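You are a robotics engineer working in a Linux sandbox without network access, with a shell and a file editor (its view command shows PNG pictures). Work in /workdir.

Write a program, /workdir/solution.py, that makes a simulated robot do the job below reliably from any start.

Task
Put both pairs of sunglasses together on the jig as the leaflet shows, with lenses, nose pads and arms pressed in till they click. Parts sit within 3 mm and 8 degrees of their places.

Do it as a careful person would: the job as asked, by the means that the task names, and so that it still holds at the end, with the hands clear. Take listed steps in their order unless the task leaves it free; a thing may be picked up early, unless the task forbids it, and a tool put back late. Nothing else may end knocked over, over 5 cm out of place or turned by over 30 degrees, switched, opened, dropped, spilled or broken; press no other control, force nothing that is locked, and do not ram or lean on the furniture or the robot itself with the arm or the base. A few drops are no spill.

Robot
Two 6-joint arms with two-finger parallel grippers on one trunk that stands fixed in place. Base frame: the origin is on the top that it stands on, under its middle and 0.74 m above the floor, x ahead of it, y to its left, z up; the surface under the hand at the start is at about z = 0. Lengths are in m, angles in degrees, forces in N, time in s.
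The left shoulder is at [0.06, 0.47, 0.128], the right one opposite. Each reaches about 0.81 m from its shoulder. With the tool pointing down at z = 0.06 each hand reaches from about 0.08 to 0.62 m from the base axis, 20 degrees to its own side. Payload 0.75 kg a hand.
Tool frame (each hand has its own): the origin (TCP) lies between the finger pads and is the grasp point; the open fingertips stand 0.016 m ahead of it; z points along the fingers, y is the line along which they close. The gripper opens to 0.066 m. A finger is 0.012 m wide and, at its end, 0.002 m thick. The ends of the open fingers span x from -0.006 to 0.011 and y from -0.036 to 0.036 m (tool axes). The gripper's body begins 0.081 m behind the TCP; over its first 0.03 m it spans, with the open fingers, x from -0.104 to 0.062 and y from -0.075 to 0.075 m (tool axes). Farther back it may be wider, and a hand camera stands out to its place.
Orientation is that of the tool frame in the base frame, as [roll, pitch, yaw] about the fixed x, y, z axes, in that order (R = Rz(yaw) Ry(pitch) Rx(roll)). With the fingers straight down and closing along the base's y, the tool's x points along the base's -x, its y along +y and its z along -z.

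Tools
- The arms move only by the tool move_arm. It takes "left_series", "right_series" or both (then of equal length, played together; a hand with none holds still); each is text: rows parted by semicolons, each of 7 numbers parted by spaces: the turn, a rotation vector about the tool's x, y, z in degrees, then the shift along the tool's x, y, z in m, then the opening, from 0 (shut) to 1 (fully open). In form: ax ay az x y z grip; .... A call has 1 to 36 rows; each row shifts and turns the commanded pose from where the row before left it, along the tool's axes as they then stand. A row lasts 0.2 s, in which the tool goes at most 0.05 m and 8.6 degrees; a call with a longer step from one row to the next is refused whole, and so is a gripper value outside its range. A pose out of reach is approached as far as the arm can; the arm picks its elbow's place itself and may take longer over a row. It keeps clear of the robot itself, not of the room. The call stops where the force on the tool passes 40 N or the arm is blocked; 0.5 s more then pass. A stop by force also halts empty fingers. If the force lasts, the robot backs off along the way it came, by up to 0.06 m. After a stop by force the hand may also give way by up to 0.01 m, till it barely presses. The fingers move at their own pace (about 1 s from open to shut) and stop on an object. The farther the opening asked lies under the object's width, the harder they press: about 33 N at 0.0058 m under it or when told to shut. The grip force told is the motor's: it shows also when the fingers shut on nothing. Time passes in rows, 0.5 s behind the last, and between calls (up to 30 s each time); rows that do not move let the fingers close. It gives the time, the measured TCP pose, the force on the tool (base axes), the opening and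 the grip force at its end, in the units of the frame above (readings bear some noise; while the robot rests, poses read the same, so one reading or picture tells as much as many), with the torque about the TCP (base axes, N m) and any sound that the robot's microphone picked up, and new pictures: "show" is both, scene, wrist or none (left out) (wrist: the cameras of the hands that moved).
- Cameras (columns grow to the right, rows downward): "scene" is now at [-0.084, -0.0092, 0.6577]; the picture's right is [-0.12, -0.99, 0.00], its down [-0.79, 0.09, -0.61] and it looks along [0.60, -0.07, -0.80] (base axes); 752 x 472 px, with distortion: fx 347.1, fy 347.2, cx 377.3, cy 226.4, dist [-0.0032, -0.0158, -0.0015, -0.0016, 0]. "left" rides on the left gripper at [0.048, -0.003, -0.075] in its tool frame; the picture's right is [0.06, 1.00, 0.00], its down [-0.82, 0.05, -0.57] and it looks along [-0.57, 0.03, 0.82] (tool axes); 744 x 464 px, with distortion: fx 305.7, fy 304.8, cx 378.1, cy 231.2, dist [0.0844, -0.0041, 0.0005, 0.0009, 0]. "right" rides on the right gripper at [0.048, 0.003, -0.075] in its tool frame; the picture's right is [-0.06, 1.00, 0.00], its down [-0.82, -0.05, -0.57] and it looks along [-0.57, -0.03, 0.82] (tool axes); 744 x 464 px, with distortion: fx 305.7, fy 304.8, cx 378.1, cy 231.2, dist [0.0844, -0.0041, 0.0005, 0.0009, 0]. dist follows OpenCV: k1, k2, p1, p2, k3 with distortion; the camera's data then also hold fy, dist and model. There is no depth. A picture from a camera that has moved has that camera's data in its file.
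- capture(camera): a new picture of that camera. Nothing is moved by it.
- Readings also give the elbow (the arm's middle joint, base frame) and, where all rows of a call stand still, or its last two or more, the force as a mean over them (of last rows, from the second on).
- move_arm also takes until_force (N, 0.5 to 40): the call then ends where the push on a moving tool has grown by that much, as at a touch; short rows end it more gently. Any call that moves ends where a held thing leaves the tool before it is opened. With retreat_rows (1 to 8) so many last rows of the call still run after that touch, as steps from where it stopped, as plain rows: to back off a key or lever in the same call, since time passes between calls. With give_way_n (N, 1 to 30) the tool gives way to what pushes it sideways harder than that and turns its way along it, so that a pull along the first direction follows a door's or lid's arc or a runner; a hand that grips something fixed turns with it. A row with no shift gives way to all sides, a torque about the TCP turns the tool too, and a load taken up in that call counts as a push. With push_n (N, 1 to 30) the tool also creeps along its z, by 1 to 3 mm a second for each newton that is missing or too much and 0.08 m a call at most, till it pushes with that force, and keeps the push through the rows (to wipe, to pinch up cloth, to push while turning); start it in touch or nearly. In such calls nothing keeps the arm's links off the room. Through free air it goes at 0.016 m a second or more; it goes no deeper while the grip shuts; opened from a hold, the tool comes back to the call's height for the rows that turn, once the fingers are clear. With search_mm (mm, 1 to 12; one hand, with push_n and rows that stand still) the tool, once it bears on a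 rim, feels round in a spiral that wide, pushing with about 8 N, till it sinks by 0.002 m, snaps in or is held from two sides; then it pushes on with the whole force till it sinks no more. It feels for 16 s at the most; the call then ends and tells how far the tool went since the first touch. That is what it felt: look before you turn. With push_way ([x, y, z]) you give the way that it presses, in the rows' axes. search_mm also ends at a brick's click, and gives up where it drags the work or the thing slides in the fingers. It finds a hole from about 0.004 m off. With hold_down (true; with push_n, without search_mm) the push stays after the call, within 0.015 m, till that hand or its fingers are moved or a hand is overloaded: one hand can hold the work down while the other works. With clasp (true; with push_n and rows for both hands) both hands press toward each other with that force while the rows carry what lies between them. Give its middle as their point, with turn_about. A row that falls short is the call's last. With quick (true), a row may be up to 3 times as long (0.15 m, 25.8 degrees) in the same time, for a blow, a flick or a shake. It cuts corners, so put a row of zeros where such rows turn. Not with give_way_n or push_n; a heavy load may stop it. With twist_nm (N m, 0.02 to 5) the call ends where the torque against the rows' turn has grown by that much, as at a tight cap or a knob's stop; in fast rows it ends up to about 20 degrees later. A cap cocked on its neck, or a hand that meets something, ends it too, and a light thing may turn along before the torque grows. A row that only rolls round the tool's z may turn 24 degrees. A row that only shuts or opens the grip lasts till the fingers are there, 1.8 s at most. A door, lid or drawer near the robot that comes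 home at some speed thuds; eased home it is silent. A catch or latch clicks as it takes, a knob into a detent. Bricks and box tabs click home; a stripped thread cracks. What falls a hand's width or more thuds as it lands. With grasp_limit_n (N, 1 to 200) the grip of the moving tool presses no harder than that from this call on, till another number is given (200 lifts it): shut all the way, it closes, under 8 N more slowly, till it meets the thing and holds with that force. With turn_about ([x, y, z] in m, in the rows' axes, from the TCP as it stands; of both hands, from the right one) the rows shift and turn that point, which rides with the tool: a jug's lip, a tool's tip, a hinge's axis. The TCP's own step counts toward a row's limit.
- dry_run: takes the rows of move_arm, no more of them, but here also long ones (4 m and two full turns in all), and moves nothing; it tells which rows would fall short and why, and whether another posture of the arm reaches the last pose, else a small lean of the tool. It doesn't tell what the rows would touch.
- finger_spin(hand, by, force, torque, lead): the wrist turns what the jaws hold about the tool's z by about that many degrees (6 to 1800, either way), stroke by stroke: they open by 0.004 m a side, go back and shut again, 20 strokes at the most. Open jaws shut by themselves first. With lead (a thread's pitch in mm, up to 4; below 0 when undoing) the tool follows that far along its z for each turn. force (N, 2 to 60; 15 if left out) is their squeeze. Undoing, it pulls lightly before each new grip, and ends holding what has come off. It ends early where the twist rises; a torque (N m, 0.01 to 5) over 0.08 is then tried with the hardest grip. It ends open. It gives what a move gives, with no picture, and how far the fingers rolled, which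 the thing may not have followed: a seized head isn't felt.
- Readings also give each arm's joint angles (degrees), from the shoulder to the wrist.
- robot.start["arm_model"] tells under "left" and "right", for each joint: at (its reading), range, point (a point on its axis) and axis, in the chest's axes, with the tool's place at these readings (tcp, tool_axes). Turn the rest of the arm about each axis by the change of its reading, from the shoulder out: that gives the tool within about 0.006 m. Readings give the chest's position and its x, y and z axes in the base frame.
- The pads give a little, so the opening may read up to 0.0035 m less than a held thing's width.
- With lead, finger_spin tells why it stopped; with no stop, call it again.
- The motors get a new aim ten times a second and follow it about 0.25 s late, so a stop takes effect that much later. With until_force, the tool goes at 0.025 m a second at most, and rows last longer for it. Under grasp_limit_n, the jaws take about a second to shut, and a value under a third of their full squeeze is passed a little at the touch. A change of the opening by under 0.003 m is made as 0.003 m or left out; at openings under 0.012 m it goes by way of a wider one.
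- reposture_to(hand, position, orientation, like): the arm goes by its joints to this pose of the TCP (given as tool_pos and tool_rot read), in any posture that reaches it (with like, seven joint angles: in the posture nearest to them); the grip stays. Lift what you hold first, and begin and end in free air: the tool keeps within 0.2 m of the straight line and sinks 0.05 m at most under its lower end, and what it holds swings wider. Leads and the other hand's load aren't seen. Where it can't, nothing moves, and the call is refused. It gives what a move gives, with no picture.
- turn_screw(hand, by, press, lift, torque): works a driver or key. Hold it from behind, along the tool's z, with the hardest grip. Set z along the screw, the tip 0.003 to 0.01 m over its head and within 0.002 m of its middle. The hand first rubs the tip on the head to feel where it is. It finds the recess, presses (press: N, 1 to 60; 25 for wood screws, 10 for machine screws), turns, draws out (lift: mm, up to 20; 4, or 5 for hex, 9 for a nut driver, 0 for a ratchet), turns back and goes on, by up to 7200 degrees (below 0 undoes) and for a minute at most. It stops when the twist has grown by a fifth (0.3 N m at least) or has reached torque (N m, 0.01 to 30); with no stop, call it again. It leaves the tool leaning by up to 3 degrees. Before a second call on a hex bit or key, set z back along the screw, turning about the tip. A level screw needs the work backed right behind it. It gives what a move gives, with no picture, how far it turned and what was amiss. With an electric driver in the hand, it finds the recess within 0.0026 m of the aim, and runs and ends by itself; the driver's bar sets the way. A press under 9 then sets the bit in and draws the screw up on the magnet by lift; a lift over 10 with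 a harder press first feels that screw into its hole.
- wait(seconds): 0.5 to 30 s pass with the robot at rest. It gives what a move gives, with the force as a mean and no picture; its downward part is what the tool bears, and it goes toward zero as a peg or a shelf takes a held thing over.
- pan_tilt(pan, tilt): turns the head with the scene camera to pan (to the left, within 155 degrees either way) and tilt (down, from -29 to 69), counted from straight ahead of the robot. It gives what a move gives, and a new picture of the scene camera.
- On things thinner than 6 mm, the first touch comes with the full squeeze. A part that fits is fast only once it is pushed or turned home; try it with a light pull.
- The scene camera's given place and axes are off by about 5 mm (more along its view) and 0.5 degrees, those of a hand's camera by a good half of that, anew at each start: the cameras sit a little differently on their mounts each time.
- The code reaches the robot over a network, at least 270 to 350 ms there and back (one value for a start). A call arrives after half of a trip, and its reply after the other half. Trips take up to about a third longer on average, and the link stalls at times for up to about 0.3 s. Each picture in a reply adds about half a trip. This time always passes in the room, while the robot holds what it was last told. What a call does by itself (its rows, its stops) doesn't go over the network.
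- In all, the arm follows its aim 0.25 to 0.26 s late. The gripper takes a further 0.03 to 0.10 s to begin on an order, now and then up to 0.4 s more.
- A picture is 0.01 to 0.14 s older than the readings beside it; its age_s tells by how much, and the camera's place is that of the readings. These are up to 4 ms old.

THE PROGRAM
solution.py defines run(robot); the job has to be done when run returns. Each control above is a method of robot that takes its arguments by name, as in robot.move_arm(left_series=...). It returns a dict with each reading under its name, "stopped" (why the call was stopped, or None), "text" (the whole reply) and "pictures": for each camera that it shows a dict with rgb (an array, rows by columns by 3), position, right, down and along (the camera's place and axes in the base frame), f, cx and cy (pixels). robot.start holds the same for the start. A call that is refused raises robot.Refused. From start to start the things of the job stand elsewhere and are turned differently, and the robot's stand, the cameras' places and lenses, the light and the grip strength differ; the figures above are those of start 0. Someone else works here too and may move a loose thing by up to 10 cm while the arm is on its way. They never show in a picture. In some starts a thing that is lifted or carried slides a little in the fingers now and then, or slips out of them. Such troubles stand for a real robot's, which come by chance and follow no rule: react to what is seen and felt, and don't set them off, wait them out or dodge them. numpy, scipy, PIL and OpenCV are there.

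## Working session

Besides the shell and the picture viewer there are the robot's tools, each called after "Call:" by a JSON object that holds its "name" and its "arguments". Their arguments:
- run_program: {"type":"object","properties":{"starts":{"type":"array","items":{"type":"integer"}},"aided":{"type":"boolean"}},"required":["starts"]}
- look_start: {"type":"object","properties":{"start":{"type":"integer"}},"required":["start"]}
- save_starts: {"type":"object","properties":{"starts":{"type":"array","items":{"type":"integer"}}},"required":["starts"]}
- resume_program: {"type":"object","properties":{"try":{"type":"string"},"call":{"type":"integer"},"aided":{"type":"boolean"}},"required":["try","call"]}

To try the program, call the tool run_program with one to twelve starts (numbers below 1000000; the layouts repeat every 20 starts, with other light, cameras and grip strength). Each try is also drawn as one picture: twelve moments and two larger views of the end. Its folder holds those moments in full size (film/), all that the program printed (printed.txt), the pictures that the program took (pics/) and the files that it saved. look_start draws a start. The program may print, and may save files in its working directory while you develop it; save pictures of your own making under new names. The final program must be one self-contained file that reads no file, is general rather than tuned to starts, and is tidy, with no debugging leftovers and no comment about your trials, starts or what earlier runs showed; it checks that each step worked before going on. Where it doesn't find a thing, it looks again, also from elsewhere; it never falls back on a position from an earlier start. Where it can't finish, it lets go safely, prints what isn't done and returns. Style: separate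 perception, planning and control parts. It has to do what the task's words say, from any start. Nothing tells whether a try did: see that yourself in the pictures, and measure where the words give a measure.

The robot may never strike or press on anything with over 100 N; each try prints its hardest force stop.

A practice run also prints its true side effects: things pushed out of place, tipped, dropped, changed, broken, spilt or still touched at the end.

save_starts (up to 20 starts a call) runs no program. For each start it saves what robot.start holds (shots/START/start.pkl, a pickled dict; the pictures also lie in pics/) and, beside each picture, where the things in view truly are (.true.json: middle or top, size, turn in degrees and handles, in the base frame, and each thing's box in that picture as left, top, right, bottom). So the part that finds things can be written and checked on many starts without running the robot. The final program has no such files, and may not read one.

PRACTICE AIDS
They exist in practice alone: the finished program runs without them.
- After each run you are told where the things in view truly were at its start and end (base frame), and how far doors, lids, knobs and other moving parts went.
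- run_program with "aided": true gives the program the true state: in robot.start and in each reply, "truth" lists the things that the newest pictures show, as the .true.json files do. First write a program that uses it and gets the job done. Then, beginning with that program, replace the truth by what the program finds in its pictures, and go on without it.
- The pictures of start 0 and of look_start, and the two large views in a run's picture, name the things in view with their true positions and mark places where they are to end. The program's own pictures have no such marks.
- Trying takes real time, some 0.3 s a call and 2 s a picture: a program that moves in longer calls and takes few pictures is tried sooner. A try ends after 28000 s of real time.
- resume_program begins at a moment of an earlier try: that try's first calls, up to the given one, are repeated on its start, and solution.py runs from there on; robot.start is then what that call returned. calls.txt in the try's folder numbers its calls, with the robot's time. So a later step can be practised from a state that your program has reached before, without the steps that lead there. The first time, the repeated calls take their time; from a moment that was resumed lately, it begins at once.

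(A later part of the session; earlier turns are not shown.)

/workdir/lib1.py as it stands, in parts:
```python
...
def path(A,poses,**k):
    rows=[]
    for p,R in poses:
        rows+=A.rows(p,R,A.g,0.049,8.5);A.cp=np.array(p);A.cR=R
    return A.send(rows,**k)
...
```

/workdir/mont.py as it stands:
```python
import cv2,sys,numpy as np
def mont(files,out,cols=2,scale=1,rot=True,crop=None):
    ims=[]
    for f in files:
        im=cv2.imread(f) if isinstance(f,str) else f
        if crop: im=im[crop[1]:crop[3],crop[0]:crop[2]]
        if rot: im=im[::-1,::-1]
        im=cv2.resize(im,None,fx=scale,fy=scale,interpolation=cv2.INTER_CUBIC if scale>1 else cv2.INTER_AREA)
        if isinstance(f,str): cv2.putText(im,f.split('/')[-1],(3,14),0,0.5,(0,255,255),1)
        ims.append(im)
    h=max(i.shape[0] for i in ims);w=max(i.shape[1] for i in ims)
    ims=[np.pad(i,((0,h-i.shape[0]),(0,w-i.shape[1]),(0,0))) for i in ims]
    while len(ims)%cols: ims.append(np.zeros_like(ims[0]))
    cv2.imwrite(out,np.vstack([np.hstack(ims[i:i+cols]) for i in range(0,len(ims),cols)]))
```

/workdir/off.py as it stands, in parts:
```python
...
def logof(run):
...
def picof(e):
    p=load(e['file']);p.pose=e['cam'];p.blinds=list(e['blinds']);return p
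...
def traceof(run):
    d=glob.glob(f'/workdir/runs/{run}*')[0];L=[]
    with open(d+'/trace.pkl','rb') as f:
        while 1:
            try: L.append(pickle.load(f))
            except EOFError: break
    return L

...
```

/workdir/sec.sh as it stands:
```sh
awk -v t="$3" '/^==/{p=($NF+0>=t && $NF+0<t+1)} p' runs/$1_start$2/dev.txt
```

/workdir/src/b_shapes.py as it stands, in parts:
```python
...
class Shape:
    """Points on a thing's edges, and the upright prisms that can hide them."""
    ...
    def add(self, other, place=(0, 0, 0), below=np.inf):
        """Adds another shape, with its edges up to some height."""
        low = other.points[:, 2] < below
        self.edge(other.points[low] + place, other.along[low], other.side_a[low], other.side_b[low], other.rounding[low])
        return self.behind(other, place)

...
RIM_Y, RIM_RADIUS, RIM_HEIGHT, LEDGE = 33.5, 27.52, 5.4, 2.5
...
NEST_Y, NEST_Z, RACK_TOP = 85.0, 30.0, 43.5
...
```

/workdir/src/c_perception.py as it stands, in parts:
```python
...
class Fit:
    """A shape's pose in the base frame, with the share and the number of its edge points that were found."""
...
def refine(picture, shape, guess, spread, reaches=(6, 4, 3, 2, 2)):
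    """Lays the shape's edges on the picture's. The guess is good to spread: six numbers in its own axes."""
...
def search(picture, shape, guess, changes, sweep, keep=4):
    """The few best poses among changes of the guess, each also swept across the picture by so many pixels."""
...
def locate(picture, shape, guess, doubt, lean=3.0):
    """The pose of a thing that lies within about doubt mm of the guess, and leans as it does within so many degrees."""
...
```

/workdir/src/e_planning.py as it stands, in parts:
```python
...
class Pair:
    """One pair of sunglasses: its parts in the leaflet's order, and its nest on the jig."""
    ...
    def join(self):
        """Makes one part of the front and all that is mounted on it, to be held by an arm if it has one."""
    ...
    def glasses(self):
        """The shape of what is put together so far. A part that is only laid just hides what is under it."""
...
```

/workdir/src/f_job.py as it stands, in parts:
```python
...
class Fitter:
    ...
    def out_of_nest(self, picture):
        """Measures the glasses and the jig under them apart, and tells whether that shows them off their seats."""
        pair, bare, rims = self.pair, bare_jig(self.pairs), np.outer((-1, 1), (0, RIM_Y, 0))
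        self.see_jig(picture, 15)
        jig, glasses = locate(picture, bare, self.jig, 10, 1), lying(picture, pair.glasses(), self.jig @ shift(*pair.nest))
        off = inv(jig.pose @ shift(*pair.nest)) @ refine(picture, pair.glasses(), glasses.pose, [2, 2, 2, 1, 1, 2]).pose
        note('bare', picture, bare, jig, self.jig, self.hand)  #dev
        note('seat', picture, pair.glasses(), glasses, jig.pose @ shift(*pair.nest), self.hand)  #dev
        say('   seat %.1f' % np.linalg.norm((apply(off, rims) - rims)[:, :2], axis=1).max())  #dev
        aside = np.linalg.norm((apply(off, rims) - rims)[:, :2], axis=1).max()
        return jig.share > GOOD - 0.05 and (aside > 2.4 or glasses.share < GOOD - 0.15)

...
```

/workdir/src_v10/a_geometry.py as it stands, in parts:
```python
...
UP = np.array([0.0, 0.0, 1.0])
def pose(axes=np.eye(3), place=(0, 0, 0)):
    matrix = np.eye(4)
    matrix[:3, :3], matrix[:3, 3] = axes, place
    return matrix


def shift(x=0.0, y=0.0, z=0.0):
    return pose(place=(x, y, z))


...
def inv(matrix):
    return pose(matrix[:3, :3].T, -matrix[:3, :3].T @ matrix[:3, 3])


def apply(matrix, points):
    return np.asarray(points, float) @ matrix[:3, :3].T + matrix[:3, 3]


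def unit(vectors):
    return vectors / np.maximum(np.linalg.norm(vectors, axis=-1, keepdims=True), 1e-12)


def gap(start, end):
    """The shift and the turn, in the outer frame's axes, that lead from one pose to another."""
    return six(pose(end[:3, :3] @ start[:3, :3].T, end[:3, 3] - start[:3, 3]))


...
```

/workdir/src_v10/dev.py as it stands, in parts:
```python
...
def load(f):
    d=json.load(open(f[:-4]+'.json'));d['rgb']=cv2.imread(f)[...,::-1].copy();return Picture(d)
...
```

```bash
cd /workdir && python rep.py 052 | cut -c1-200; cat runs/052*/dev.txt | grep "   seat" | awk '{print $2}' | sort -n | uniq -c | tr '\n' ';'; python -c "
import json
d=json.load(open('shots/0/pics/000_scene.true.json'))
print([t for t in (d if isinstance(d,list) else d.get('things',d)) if 'lens' in str(t)][:1])"; ls shots/0/pics start0/pics
```

```text
runs/052_start200
   t-arm@440 o(0.4,-1.3,7.5) o(-0.2,-0.1,1.7) snap mounted
runs/052_start201
runs/052_start202
   c-front@9 !772.7 stopped in row 6 (right hand): the held thing left the tool; the commanded pose i <the held thing left the tool; the comman> loose laid mounted
   c-nose@1227 o(0.4,0.5,4.2) S(3.5,1) snap mounted
runs/052_start203
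   c-front@9 <astray> laid mounted
runs/052_start204
   t-arm@552 o(-0.5,0.2,0.3) snap mounted <astray>
runs/052_start205
   t-arm@419 o(-0.2,0.2,7.2) o(0.5,-0.2,6.3) o(0.3,1.5,1.3) snap mounted
   c-lens@940 <astray> S(0.3,1) S(0.2,1) laid snap mounted
   c-arm@1156 o(-0.6,1.5,7.5) o(0.2,-0.8,3.3) snap mounted
   c-arm@1302 o(-0.1,-0.3,6.7) o(-0.2,-0.6,2.6) snap mounted
runs/052_start206
   t-lens@130 laid snap <astray> mounted
   c-arm@1200 o(-0.2,-0.6,2.9) snap mounted <astray>
runs/052_start207
   t-arm@565 o(-0.0,0.0,6.0) o(0.9,0.9,2.2) snap mounted
   c-arm@1233 S(0.8,0) o(-1.2,-1.4,2.3) snap mounted <astray>
runs/052_start208
   t-lens@296 laid snap <astray> mounted
   t-arm@523 o(-0.6,1.2,2.3) snap <astray> mounted
   c-lens@1031 <astray> laid snap mounted
   c-nose@1161 <astray> o(-0.1,-0.6,1.4) snap mounted
   c-arm@1258 o(-1.0,-0.6,7.3) o(-0.9,-0.9,1.9) snap mounted
   c-arm@1416 <astray> o(-0.5,-1.2,7.2) o(-1.1,-0.3,1.4) snap mounted
   t-front@740 <astray> <astray> mounted
runs/052_start209
   t-arm@446 o(0.1,0.1,3.2) snap <reseat> laid loose laid mounted
      2 0.3;      6 0.4;      3 0.5;      7 0.6;      5 0.7;      7 0.8;     11 0.9;     14 1.0;     13 1.1;     15 1.2;      7 1.3;      3 1.4;      3 1.5;      3 1.6;      2 1.7;      3 1.8;      1 1.9;      2 2.0;      2 2.1;      1 2.4;      1 2.5;      1 2.6;      1 2.9;      1 3.0;      1 3.3;      1 4.5;      1 4.9;[{'name': 'green lens', 'centre': [0.293, 0.334, 0.023], 'size': [0.046, 0.046, 0.003], 'yaw': -88.0, 'tilt': 0, 'foot_top_z': [0.022, 0.025], 'box': [172, 273, 197, 294]}]
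shots/0/pics:
000_left.json
000_left.png
000_left.true.json
000_right.json
000_right.png
000_right.true.json
000_scene.json
000_scene.png
000_scene.true.json

start0/pics:
000_left.json
000_left.png
000_right.json
000_right.png
000_scene.json
000_scene.png
```

View /workdir/runs/052_start202/film.png

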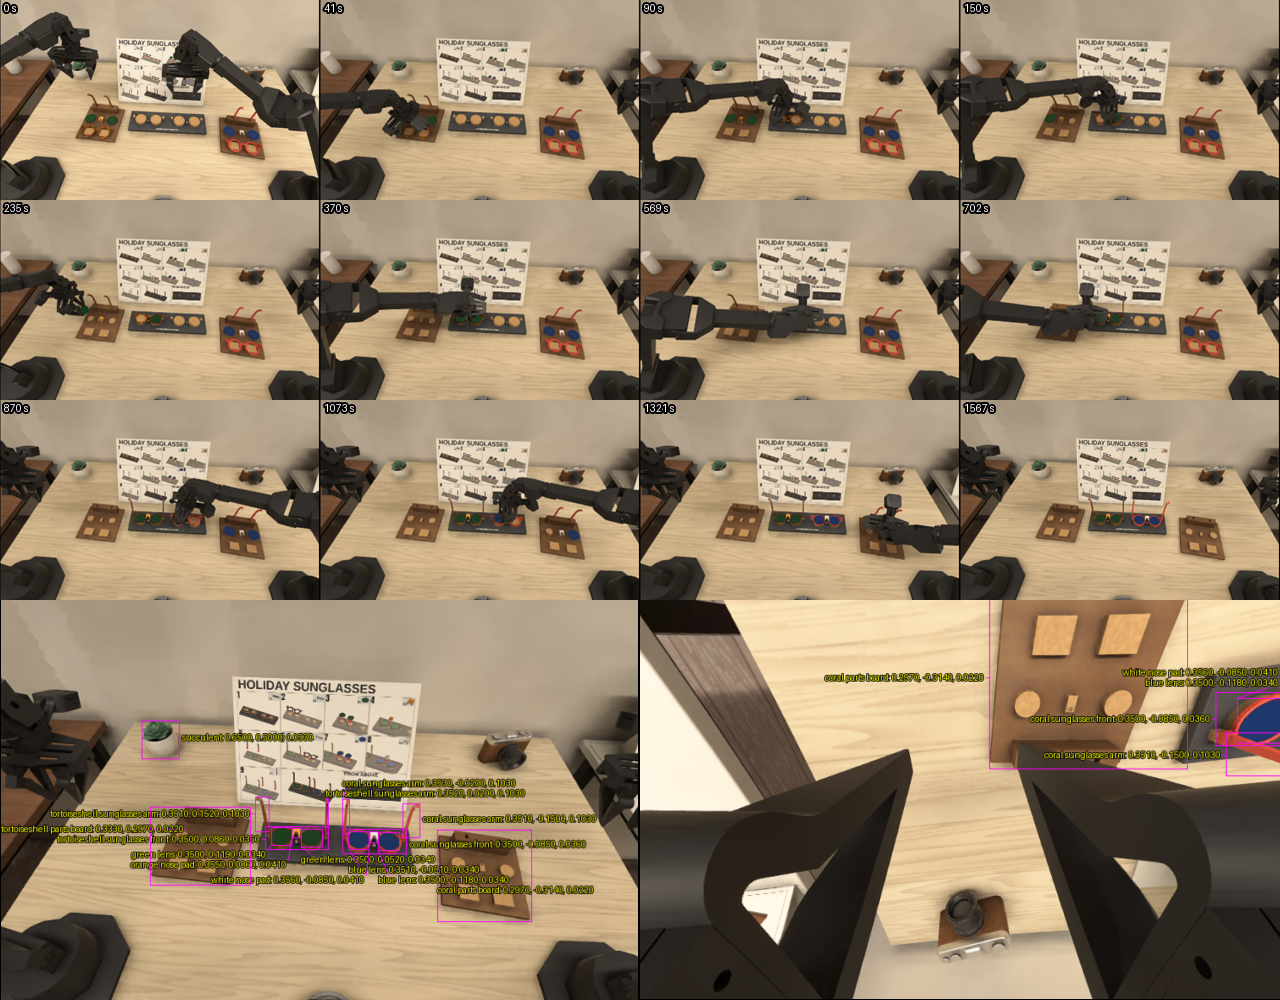

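```bash
cd /workdir && sh sec.sh 052 209 446 | cut -c1-140 | grep -v "slide\|miss\|settle\|push" | tail -52; python - <<'E'
from off import *
for run in sorted(glob.glob('runs/052*')):
    run=os.path.basename(run);L=logof(run);T=[l for l in open(f'runs/{run}/dev.txt') if l.startswith('   seat')]
    S=[e for e in L if e['name']=='seat']
    for e,t in zip(S,T):
        if float(t.split()[1])>2.0:
            print(run,e['n'],t.strip(),[(x['name'][:5],x['centre'],x['tilt'],x['foot_top_z']) for x in e['truth'] if 'front' in x['name'] and x['centre'][2]>.03])
E
```

```text
   49 front  0.87 218 [ 0.07  0.03 -0.02 -0.03  0.03 -0.17]
   50 held   1.00 145 [ 0.25  0.02 -0.04  0.01 -0.18  0.17]
   50 jig    0.80 316 [-0.69  0.27  0.25 -0.1   0.05 -0.08]
   50 front  0.85 254 [ 0.06  0.04 -0.03 -0.01  0.05 -0.16]
   50 socket 0.68  34 [-0.4   0.27 -0.13  0.   -0.   -0.  ]
   51 held   0.99 144 [ 0.27  0.02 -0.04  0.01 -0.19  0.13]
   51 jig    0.76 330 [ 0.07  0.01  0.2   0.01 -0.05 -0.04]
   51 front  0.82 268 [-0.01  0.02 -0.01  0.04  0.03 -0.26]
   51 socket 0.74  38 [-0.24  0.15 -0.1   0.   -0.    0.  ]
   sink [ 4.75 -0.07]
   off [0.1  0.14 3.24]
!! 531.7 None ['heard: snap']
   52 jig    0.58 423 [-0.22 -2.8   1.5   0.15 -1.33 -1.24]
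   52 front  0.68 378 [-0.11 -0.08  0.09 -0.07 -0.03  0.02]
   53 jig    0.57 450 [ 9.69 10.59 -3.94  1.88  3.59  3.23]
   53 bare   0.93 326 [ 1.51  5.3  -4.22  0.99 -3.91  0.1 ]
   53 seat   0.67 287 [ 0.09 -4.63  3.95 -1.06  3.51 -1.43]
   seat 4.5
   way 0.7
   54 jig    0.60 540 [ 1.86  1.79 -1.25  2.21 -3.12  0.26]
   54 bare   0.91 364 [ 0.41  3.9  -3.85 -0.77 -0.47  0.48]
   54 seat   0.78 386 [ 0.99 -4.33  3.88  0.68  0.52 -1.27]
   seat 4.9
reseat
   -> laid 552.9
   55 jig    0.93 371 [ 0.38  4.02 -3.87 -0.72 -0.37  0.48]
   55 placed 0.80 395 [ 1.33 -4.4   2.79  0.34 -0.03 -1.42]
   -> loose 557.2
   margin 20 [  4.44 -65.55  60.05   0.   133.     0.  ]
   56 jig    0.34 169 [  3.83 -14.94   8.34   1.38   3.47   2.84]
   56 jig    0.34 169 [  3.83 -14.94   8.34   1.38   3.47   2.84]
   56 loose  0.83 445 [ -5.95 -10.11   3.64  -4.     0.8   -2.08]
   57 loose  0.82 405 [-1.66 -0.49 -0.96  0.03  0.49 -0.5 ]
   58 loose  0.77 339 [-0.83  0.69 -0.88  0.23 -0.06  0.03]
   grip 4.2 [-1.08  0.95 -0.63  0.15  0.    0.42] [ 0.14 -0.1  -0.    0.    0.1  -0.01]
   59 held   0.78 327 [-0.5  -0.07  0.04 -0.26 -0.04  0.26]
   -> held 606.5
   60 held   0.80 329 [-0.16 -0.05  0.02 -0.02 -0.04  0.13]
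   60 jig    0.86 128 [ -9.4  -12.04   8.14  -3.52  -0.4   -2.03]
   61 held   0.78 327 [-0.2  -0.04  0.02 -0.03  0.04  0.12]
   61 jig    0.84 110 [-1.38 -0.28 -1.55 -0.16  0.2  -0.45]
   62 jig    0.83 101 [ 1.55 -0.27 -2.05 -0.59  0.02 -0.87]
   63 jig    0.86  94 [-0.6  -0.16  0.23  0.04  0.07 -0.01]
   64 jig    0.86  92 [0.02 0.28 0.12 0.04 0.04 0.1 ]
   65 jig    0.80  93 [-0.24 -0.21  0.05  0.05  0.04 -0.05]
   66 jig    0.85  93 [ 0.18  0.   -0.02  0.03  0.01  0.04]
   sink [3.78 3.38 3.15 2.21 2.21 2.28]
   67 jig    0.76 114 [-1.45  0.6   2.42  0.18 -0.06  0.44]
   -> laid 752.6
   68 jig    0.77 141 [ 0.87 -0.28  0.76  0.27  0.01  0.43]
   68 placed 0.80 443 [ 0.49 -0.37  0.8  -0.14  1.14  0.38]
   -> mounted 753.8
052_start201 129 seat 2.5 [('torto', [0.35, 0.136, 0.036], 0, [0.03, 0.041]), ('coral', [0.349, -0.035, 0.036], 0, [0.03, 0.041])]
052_start201 132 seat 2.6 [('torto', [0.35, 0.136, 0.036], 0, [0.03, 0.041]), ('coral', [0.349, -0.035, 0.036], 0, [0.03, 0.041])]
052_start202 138 seat 2.1 [('torto', [0.35, 0.086, 0.036], 0, [0.03, 0.041]), ('coral', [0.35, -0.085, 0.036], 0, [0.03, 0.041])]
052_start203 137 seat 2.1 [('torto', [0.35, 0.086, 0.036], 0, [0.03, 0.041]), ('coral', [0.35, -0.085, 0.036], 0, [0.03, 0.041])]
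052_start204 62 seat 2.4 [('torto', [0.2, -0.014, 0.036], 0, [0.03, 0.041])]
052_start204 132 seat 3.0 [('torto', [0.2, -0.014, 0.036], 0, [0.03, 0.041]), ('coral', [0.199, -0.185, 0.036], 0, [0.03, 0.041])]
052_start208 123 seat 3.3 [('torto', [0.35, -0.014, 0.036], 0, [0.03, 0.041]), ('coral', [0.349, -0.185, 0.036], 0, [0.03, 0.041])]
052_start209 53 seat 4.5 [('torto', [0.301, -0.019, 0.038], 0, [0.033, 0.044])]
052_start209 54 seat 4.9 [('torto', [0.301, -0.019, 0.038], 0, [0.033, 0.044])]
052_start209 152 seat 2.9 [('torto', [0.299, -0.014, 0.036], 0, [0.03, 0.041]), ('coral', [0.3, -0.184, 0.036], 0, [0.03, 0.041])]
```

```bash
cd /workdir && python tr3.py 052_start209 515 540 left | cut -c1-190; cat > t14.py <<'E'
from off import *
exec(open('/workdir/src/d_control.py').read());exec(open('/workdir/src/e_planning.py').read())
rims=np.outer((-1,1),(0,RIM_Y,0))
for run in sorted(glob.glob('runs/052*')):
    run=os.path.basename(run);L=logof(run);row=[]
    for i,e in enumerate(L):
        if e['name']!='seat' or not e['file']: continue
        b=L[i-1];p=picof(e);side=1 if (inv(b['pose'])@e['guess'])[1,3]>0 else -1
        fr=[x for x in e['truth'] if 'front' in x['name'] and x['centre'][2]>.03]
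        if side>0 and len(fr)<2: continue
        other=Pair("coral","blue","white",-side)
        for q in other.parts:q.state='mounted'
        bare=Shape();bare.__dict__.update(b['shape'].__dict__);pr=list(bare.prisms);bare.add(other.glasses(),other.nest);bare.prisms=pr
        G=refine(p,e['shape'],e['pose'],[2,2,2,1,1,2]).pose
        r=[]
        for J in (Fit(b['pose']),locate(p,bare,b['guess'],10,1)):
            off=inv(J.pose@shift(0,side*NEST_Y,NEST_Z))@G;r.append(np.linalg.norm((apply(off,rims)-rims)[:,:2],axis=1).max())
        row.append('%+d %.1f>%.1f(%.2f)'%(side,*r,J.share))
    print(run[-3:],' '.join(row),flush=True)
E
python t14.py
```

```text
515 [309.50 -86.90  92.00] cmd [-0.01 -1.61  0.43] went [ 0.10 -0.20  0.20] lead [-0.11 -1.41  0.23] str [ 0.01 -1.16  0.12] l-s [-0.26  0.11] rest [-0.54  0.25]
517 [309.80 -87.20  92.10] cmd [-0.22  0.17 -0.44] went [ 0.00  0.00  0.00] lead [-0.22  0.17 -0.44] str [-0.08  0.18 -0.09] l-s [-0.01 -0.35] rest [-0.54  0.28]
521 [310.50 -86.90  91.00] cmd [-0.36  0.08  0.19] went [-0.10  0.20 -0.20] lead [-0.26 -0.12  0.39] str [-0.13  0.50  0.06] l-s [-0.62  0.33] rest [-0.47  0.23]
522 [310.50 -86.90  90.90] cmd [-0.26 -0.13  0.38] went [ 0.00  0.00  0.00] lead [-0.26 -0.13  0.38] str [-0.11  0.53  0.14] l-s [-0.65  0.24] rest [-0.35  0.09]
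525 [310.90 -87.50  86.10] cmd [ 0.00  0.44  0.23] went [ 0.00  1.00 -0.90] lead [ 0.00 -0.56  1.13] str [ 0.09  0.45 -0.29] l-s [-1.01  1.41] rest [-0.42  0.15]
527 [310.80 -88.10  83.50] cmd [-0.01  0.52  0.35] went [ 0.00  0.20  0.00] lead [-0.01  0.32  0.35] str [-0.27  1.77  0.58] l-s [-1.45 -0.23] rest [-0.48  0.17]
528 [310.90 -88.10  83.30] cmd [ 0.11  0.86  0.90] went [ 0.10  0.10  0.00] lead [ 0.01  0.76  0.90] str [-0.15  3.10  0.95] l-s [-2.34 -0.06] rest [-0.62  0.51]
530 [311.10 -88.90  82.90] cmd [-0.06  1.00  1.20] went [ 0.00  0.30 -0.60] lead [-0.06  0.70  1.80] str [-0.51  4.64  1.70] l-s [-3.95  0.10] rest [-0.62  0.51]
532 [311.40 -91.30  82.10] cmd [-0.00  1.54  1.46] went [ 0.00  0.80 -1.20] lead [-0.00  0.74  2.66] str [-0.60  6.01  2.13] l-s [-5.27  0.53] rest [-0.62  0.51]
533 [311.20 -91.90  82.70] cmd [-0.02 -0.64  0.47] went [ 0.00  0.00 -0.20] lead [-0.02 -0.64  0.67] str [ 0.08  0.33 -0.16] l-s [-0.97  0.83] rest [-0.62  0.51]
535 [310.90 -94.10  82.10] cmd [-0.01 -0.66  0.75] went [ 0.00  0.00  0.10] lead [-0.01 -0.66  0.65] str [ 0.07  0.10  0.13] l-s [-0.76  0.52] rest [-0.62  0.51]
537 [293.90 -93.40  92.60] cmd [ 1.65 -3.38  0.89] went [ 1.70 -1.00 -0.20] lead [-0.05 -2.38  1.09] str [ 0.11 -1.48 -0.50] l-s [-0.90  1.59] rest [-0.62  0.51]
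538 [293.80 -93.50  93.40] cmd [-0.05 -2.21  0.92] went [ 0.00  0.00  0.00] lead [-0.05 -2.21  0.92] str [ 0.05 -1.25 -0.38] l-s [-0.96  1.30] rest [-0.66  0.51]
200 -1 1.1>1.7(0.72) -1 0.7>2.6(0.74) -1 1.1>3.8(0.70) -1 1.3>3.0(0.70) -1 1.0>1.8(0.70) +1 1.5>0.9(0.70)
201 -1 0.8>1.6(0.69) -1 1.3>2.2(0.72) -1 1.2>0.6(0.66) -1 1.0>1.1(0.62) -1 2.5>1.7(0.62) -1 2.0>2.0(0.66) +1 2.6>1.3(0.74) +1 1.8>1.6(0.79)
202 -1 0.9>0.5(0.75) -1 1.0>0.3(0.74) -1 0.7>0.3(0.73) -1 0.6>0.9(0.73) -1 1.6>0.9(0.71) +1 2.1>1.8(0.71)
203 -1 1.0>1.0(0.73) -1 1.7>1.1(0.72) -1 0.4>2.9(0.69) -1 1.1>0.7(0.72) -1 1.1>0.9(0.69) +1 2.1>1.6(0.71)
204 -1 0.9>1.7(0.75) -1 1.2>2.6(0.71) -1 0.8>3.0(0.72) -1 1.2>0.9(0.68) -1 1.0>0.4(0.71) +1 3.0>1.3(0.76) +1 1.5>1.2(0.75)
205 -1 1.1>1.6(0.73) -1 1.0>1.4(0.72) -1 0.5>0.9(0.72) -1 1.0>0.7(0.72) -1 1.3>1.0(0.75) +1 1.8>4.0(0.70)
206 -1 1.3>1.8(0.67) -1 1.0>4.4(0.69) -1 0.6>1.4(0.63) -1 0.8>2.0(0.67) -1 0.5>1.4(0.65) +1 1.4>1.7(0.71)
207 -1 1.0>1.3(0.78) -1 1.2>1.4(0.79) -1 1.3>0.6(0.77) -1 0.9>1.7(0.79) -1 1.1>1.2(0.71) +1 1.8>1.5(0.70)
208 -1 1.2>1.6(0.73) -1 0.9>1.5(0.74) -1 0.8>1.1(0.70) -1 3.3>0.2(0.71) -1 0.4>0.9(0.73) -1 1.6>1.4(0.69) +1 1.9>3.5(0.68)
209 -1 1.1>1.1(0.74) -1 1.0>1.0(0.73) -1 0.6>0.2(0.76) -1 0.9>1.3(0.68) -1 0.6>1.2(0.68) +1 2.9>1.2(0.75) +1 1.4>1.2(0.76)
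```

```bash
cd /workdir && cat > t15.py <<'E'
from off import *
import re
exec(open('/workdir/src/d_control.py').read())
rows=[]
for run in sorted(sum((glob.glob(f'runs/{k}*') for k in sys.argv[1:]),[])):
    run=os.path.basename(run);L=logof(run);T=traceof(run);txt=open(f'runs/{run}/dev.txt').read()
    for sec in txt.split('== ')[1:]:
        if ' arm ' not in sec[:30]: continue
        m=re.search(r"!! ([\d.]+) None \['heard: snap",sec)
        if not m: continue
        t=float(m[1]);h=[e for e in L if e['name']=='held' and e['time']<t][-1];held=inv(h['tool'])@h['pose']
        S=[x for x in T if x['side']==h['side']];i=[k for k,x in enumerate(S) if abs(x['t']-t)<.01][0]
        n=len(re.findall('   push',sec[sec.rfind('   off'):]))
        a=S[i-n];P=lambda x:x['pose']@held
        sh=np.array([60,470 if h['side']=='left' else -470,0]);r=unit((P(a)[:3,3]-sh)*[1,1,0]);tg=np.cross(UP,r)
        d=[gap(P(a),P(x)) for x in S[i:i+3]]
        f=lambda g:'%5.1f %5.1f %5.1f |%5.1f %5.1f'%(g[:3]@r,g[:3]@tg,g[2],g[3],g[4])
        print(run[-3:],h['side'][0],'el %3.0f'%a['joints'][3],n,' / '.join(f(g) for g in d));rows.append([a['joints'][3]]+[v for g in d for v in (g[:3]@r,g[:3]@tg,g[2],g[3],g[4])])
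R=np.array(rows);print(R.mean(0));print(R.std(0))
E
python t15.py 052
```

```text
200 l el  84 4  -0.1   0.2  -2.1 |  0.5  -0.0 /   0.0   0.0  -2.1 |  0.5  -0.0 /  -0.4  -0.2  -2.4 |  0.5   0.1
200 l el 113 4   0.2  -0.1  -3.2 |  0.5   0.1 /   0.2  -0.2  -3.2 |  0.5   0.1 /  -0.4  -0.3  -3.6 |  0.5   0.3
200 r el  86 4   0.6   0.6  -2.5 | -0.9  -0.2 /   0.7   0.5  -2.2 | -1.0  -0.3 /  -0.0   1.6  -3.0 | -0.8   0.2
200 r el 113 5   0.6  -0.1  -1.6 | -0.4   0.0 /   0.6  -0.1  -1.2 | -0.3   0.1 /   0.9   1.0  -1.0 |  0.1   0.1
201 l el  98 4   1.3   0.2  -3.2 |  0.6  -0.5 /   1.1   0.5  -2.8 |  0.4  -0.3 /   0.2  -0.4  -3.4 |  0.6   0.0
201 l el 122 5  -1.1  -0.5  -4.7 |  0.7   0.3 /  -1.1  -0.2  -4.4 |  0.7   0.2 /  -1.3   0.2  -4.2 |  0.9   0.2
201 r el  70 4   1.2   0.2  -1.5 | -0.5  -0.4 /   0.9   0.3  -1.1 | -0.3  -0.5 /  -0.1   0.9  -1.8 | -0.5  -0.1
201 r el 104 4   0.4  -0.5  -1.8 | -0.5  -0.1 /   0.5  -0.6  -1.5 | -0.6  -0.2 /   0.3  -0.3  -1.8 | -0.5  -0.0
202 l el  85 4   0.3  -0.3  -2.3 |  0.4  -0.1 /   0.3  -0.3  -2.1 |  0.5  -0.1 /  -0.9  -1.1  -3.1 |  0.5   0.4
202 l el 117 4   0.1   0.2  -1.5 |  0.5  -0.1 /   0.3   0.1  -1.3 |  0.4  -0.1 /   0.3   0.1  -1.3 |  0.3  -0.1
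202 r el  85 4   0.4   0.4  -3.1 | -0.4  -0.3 /   0.4   0.4  -2.7 | -0.4  -0.3 /   0.3   0.5  -2.8 | -0.4  -0.3
202 r el 113 4   0.4  -0.3  -2.1 | -0.5  -0.0 /   0.9  -0.1  -1.8 | -0.3  -0.1 /   1.4   0.4  -1.8 | -0.2  -0.0
203 l el  85 4   0.8  -0.3  -2.2 |  0.4  -0.1 /   0.7  -0.4  -2.0 |  0.2   0.2 /   0.7  -0.4  -2.0 |  0.2   0.2
203 l el 112 3   0.2   0.4  -1.7 |  0.5  -0.1 /   0.3   0.5  -1.7 |  0.5  -0.1 /   0.3   0.4  -1.7 |  0.3  -0.1
203 r el  85 4   0.2   0.3  -3.1 | -0.9  -0.1 /   0.4   0.5  -2.8 | -0.9  -0.1 /   0.4   0.7  -2.9 | -0.7  -0.1
203 r el 104 4  -0.7  -0.0  -3.1 | -0.6   0.3 /  -0.5  -0.2  -2.7 | -0.7   0.1 /  -0.6   0.8  -2.9 | -0.5   0.4
204 l el  54 4   0.1   0.1  -2.8 |  0.3  -0.5 /   0.1   0.1  -2.8 |  0.3  -0.5 /  -0.2  -0.5  -3.8 |  0.3  -0.2
204 l el  98 4  -0.2   0.1  -1.2 |  0.4  -0.1 /  -0.1   0.1  -1.2 |  0.4  -0.1 /  -0.6  -0.7  -1.6 |  0.5   0.2
204 r el 110 4   1.0  -0.5  -1.9 | -0.6  -0.2 /   1.2  -0.4  -1.9 | -0.5  -0.2 /   1.2  -0.4  -2.0 | -0.4  -0.2
204 r el 134 6  -0.3  -0.9  -2.3 | -0.5  -0.0 /  -0.3  -0.6  -2.3 | -0.5   0.1 /  -0.9  -0.3  -2.4 | -0.6   0.3
205 l el  70 4   0.3  -0.4  -1.3 |  0.6  -0.3 /   0.5  -0.2  -1.1 |  0.6  -0.3 /   0.5  -0.9  -1.6 |  0.4  -0.1
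205 l el 102 4   0.5   0.0  -1.9 |  0.7  -0.2 /   0.7   0.2  -1.7 |  0.6  -0.3 /   0.5  -0.8  -1.9 |  0.3   0.0
205 r el  97 4  -0.2   0.8  -4.0 | -0.9  -0.1 /  -0.0   0.8  -3.8 | -1.0  -0.1 /  -1.3   1.9  -4.6 | -1.0   0.3
205 r el 120 4  -0.0   0.1  -3.5 | -0.5   0.2 /   0.2   0.0  -3.1 | -0.5   0.3 /   0.5   0.1  -3.1 | -0.3   0.2
206 l el  48 4   0.7  -0.0  -3.1 |  0.2  -0.3 /   0.6  -0.3  -2.9 |  0.2  -0.1 /  -0.1  -0.2  -3.1 |  0.3  -0.0
206 l el  84 4  -0.6   0.4  -3.6 |  0.5  -0.1 /  -0.5   0.2  -3.4 |  0.5  -0.1 /  -0.7  -0.4  -3.6 |  0.5   0.1
206 r el  98 4   0.1   0.0  -3.4 | -0.5  -0.1 /   0.3  -0.0  -3.2 | -0.5  -0.1 /   0.4   0.2  -3.1 | -0.4  -0.0
206 r el 135 4   0.3  -0.5  -3.3 | -0.4   0.2 /   0.6  -0.5  -3.0 | -0.2   0.2 /   0.6  -0.5  -3.0 | -0.1   0.2
207 l el  85 4   0.5   0.1  -2.4 |  0.4  -0.3 /   0.5  -0.0  -2.0 |  0.3   0.0 /   0.4   0.0  -2.1 |  0.3   0.0
207 l el 112 4   0.0   0.3  -2.7 |  0.6  -0.0 /   0.0   0.3  -2.4 |  0.5   0.1 /  -0.2  -0.3  -2.5 |  0.5   0.2
207 r el  84 4  -0.2   0.2  -3.7 | -0.6   0.0 /  -0.2   0.1  -3.6 | -0.7  -0.1 /  -0.4   0.2  -3.7 | -0.7   0.0
207 r el 105 3   0.6  -0.1  -2.9 | -0.6   0.0 /   0.7  -0.3  -2.6 | -0.7   0.0 /   0.3   0.4  -3.0 | -0.5   0.2
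208 l el  47 4  -0.4   0.1  -2.5 |  0.2  -0.4 /  -1.0  -0.1  -1.9 |  0.3  -0.2 /  -2.1   0.0  -2.2 |  0.5   0.2
208 l el  89 4  -0.7   0.5  -2.6 |  0.5  -0.0 /  -0.7   0.6  -2.2 |  0.4  -0.1 /  -1.1  -0.3  -3.7 |  0.2   0.1
208 r el 110 4   0.3  -0.1  -2.8 | -0.6  -0.3 /   0.2  -0.3  -2.5 | -0.6  -0.3 /  -0.4   0.6  -3.4 | -0.4  -0.0
208 r el 124 4   0.4  -0.7  -2.3 | -0.5   0.2 /   0.6  -0.9  -2.1 | -0.5   0.1 /   0.7  -0.5  -2.1 | -0.4   0.2
209 l el  50 4   3.0  -0.7  -4.0 |  0.9  -0.2 /   3.7  -1.3  -3.4 |  0.6  -0.2 /   6.6  -2.9  -4.0 | -0.9  -0.1
209 l el  94 3   0.0  -0.0  -3.2 |  0.7   0.1 /   0.8  -0.3  -2.2 |  0.5   0.1 /   0.9  -0.4  -2.1 |  0.5   0.1
209 r el 104 4   1.1  -0.5  -2.9 | -0.9  -0.1 /   2.2  -0.4  -2.7 | -0.6  -0.2 /   2.4  -0.4  -2.7 | -0.5  -0.2
209 r el 126 4  -0.7  -0.5  -4.0 | -0.9   0.3 /  -0.9  -0.5  -3.8 | -0.9   0.4 /  -2.0   0.5  -3.6 | -1.0   0.5
[96.44  0.26 -0.04 -2.69 -0.06 -0.09  0.38 -0.08 -2.42 -0.07 -0.07  0.15 -0.04 -2.71 -0.06  0.08]
[22.16  0.68  0.39  0.82  0.58  0.2   0.82  0.43  0.8   0.55  0.2   1.35  0.78  0.85  0.52  0.18]
```

```bash
cd /workdir && sed -i 's/(aside > 2.4 or glasses/(aside > 2.7 or glasses/' src/f_job.py && sh mk.sh && python mock.py 11 && sh sec.sh 052 202 9 | cut -c1-170 | grep -v "slide\|miss\|settle\|push" | tail -45 | head -30
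```

```text
Both pairs are put together.
calls 453 time 873
== coral front [0. 0. 0.] 9.4
   65 jig    0.71 537 [-5.73 10.44 -2.48  1.12 -1.35  3.07]
   66 board  0.95 809 [ 2.88  7.67 -1.63  0.23 -1.81  2.9 ]
   margin 20 [   0.     28.16   10.09 -124.72 -124.72   -5.45]
   67 board  0.91 635 [-2.84  0.93  0.98  0.22 -0.14  0.23]
   67 part   0.88 325 [ 0.01 -0.05 -0.2  -0.19 -0.04 -0.  ]
   68 board  0.91 567 [-2.02 -0.1   0.03  0.02  0.2   0.22]
   68 part   0.92 379 [-0.02 -0.05 -0.12 -0.09 -0.02 -0.02]
   69 board  0.87 540 [-0.83  0.51  0.17  0.03  0.06  0.1 ]
   69 part   0.89 379 [-0.01 -0.05 -0.11 -0.08 -0.05 -0.02]
   grip 54.1 [ 0.21  0.29  0.23 -0.23  0.15 -0.72] [-0.01 -0.    0.1   0.1   0.    0.  ]
   70 held   0.87 365 [-0.11 -0.26  0.01 -0.   -0.17 -0.09]
!! 772.7 stopped in row 6 (right hand): the held thing left the tool; the commanded pose is now the measured one []
coral front: stopped in row 6 (right hand): the held thing left the tool; the commanded pose is now the measured one
   71 spot   0.93 345 [  0.28   9.13 -59.03   0.35   0.32   1.72]
   72 board  0.90 494 [ 2.    0.62 -0.25  0.05  0.12 -0.35]
   72 loose  0.90 322 [-2.01 -3.62 -0.98 -0.45 -0.05  0.12]
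   -> loose 794.0
   margin 20 [  -1.82   28.49   15.39 -145.01 -101.53   -6.33]
   73 board  0.88 240 [ 0.51  0.07  0.57 -0.27 -0.39 -0.04]
   73 loose  0.90 334 [ 0.37 -0.    0.18  0.06 -0.96  0.06]
   74 loose  0.92 369 [-1.97 -0.47  0.29  0.2   0.39  0.2 ]
   75 loose  0.93 385 [-1.01  0.05  0.04 -0.07  0.06  0.11]
   grip 54.1 [ 0.24 -0.44 -0.18 -0.04  0.12 -0.27] [-0.37  0.07 -0.34  0.12 -0.09 -0.2 ]
   76 held   0.92 363 [ 0.22  0.05  0.    0.09 -0.05  0.45]
   -> held 850.4
   77 held   0.88 348 [ 0.01 -0.02 -0.01  0.01  0.15  0.02]
   77 jig    0.81 136 [ 1.6  -2.42 -1.57 -0.28 -0.4  -0.15]
   78 held   0.89 349 [-0.01 -0.    0.04  0.12 -0.07 -0.03]
   78 jig    0.77 149 [-2.02 -1.08 -0.46 -0.2   0.15  0.19]
```

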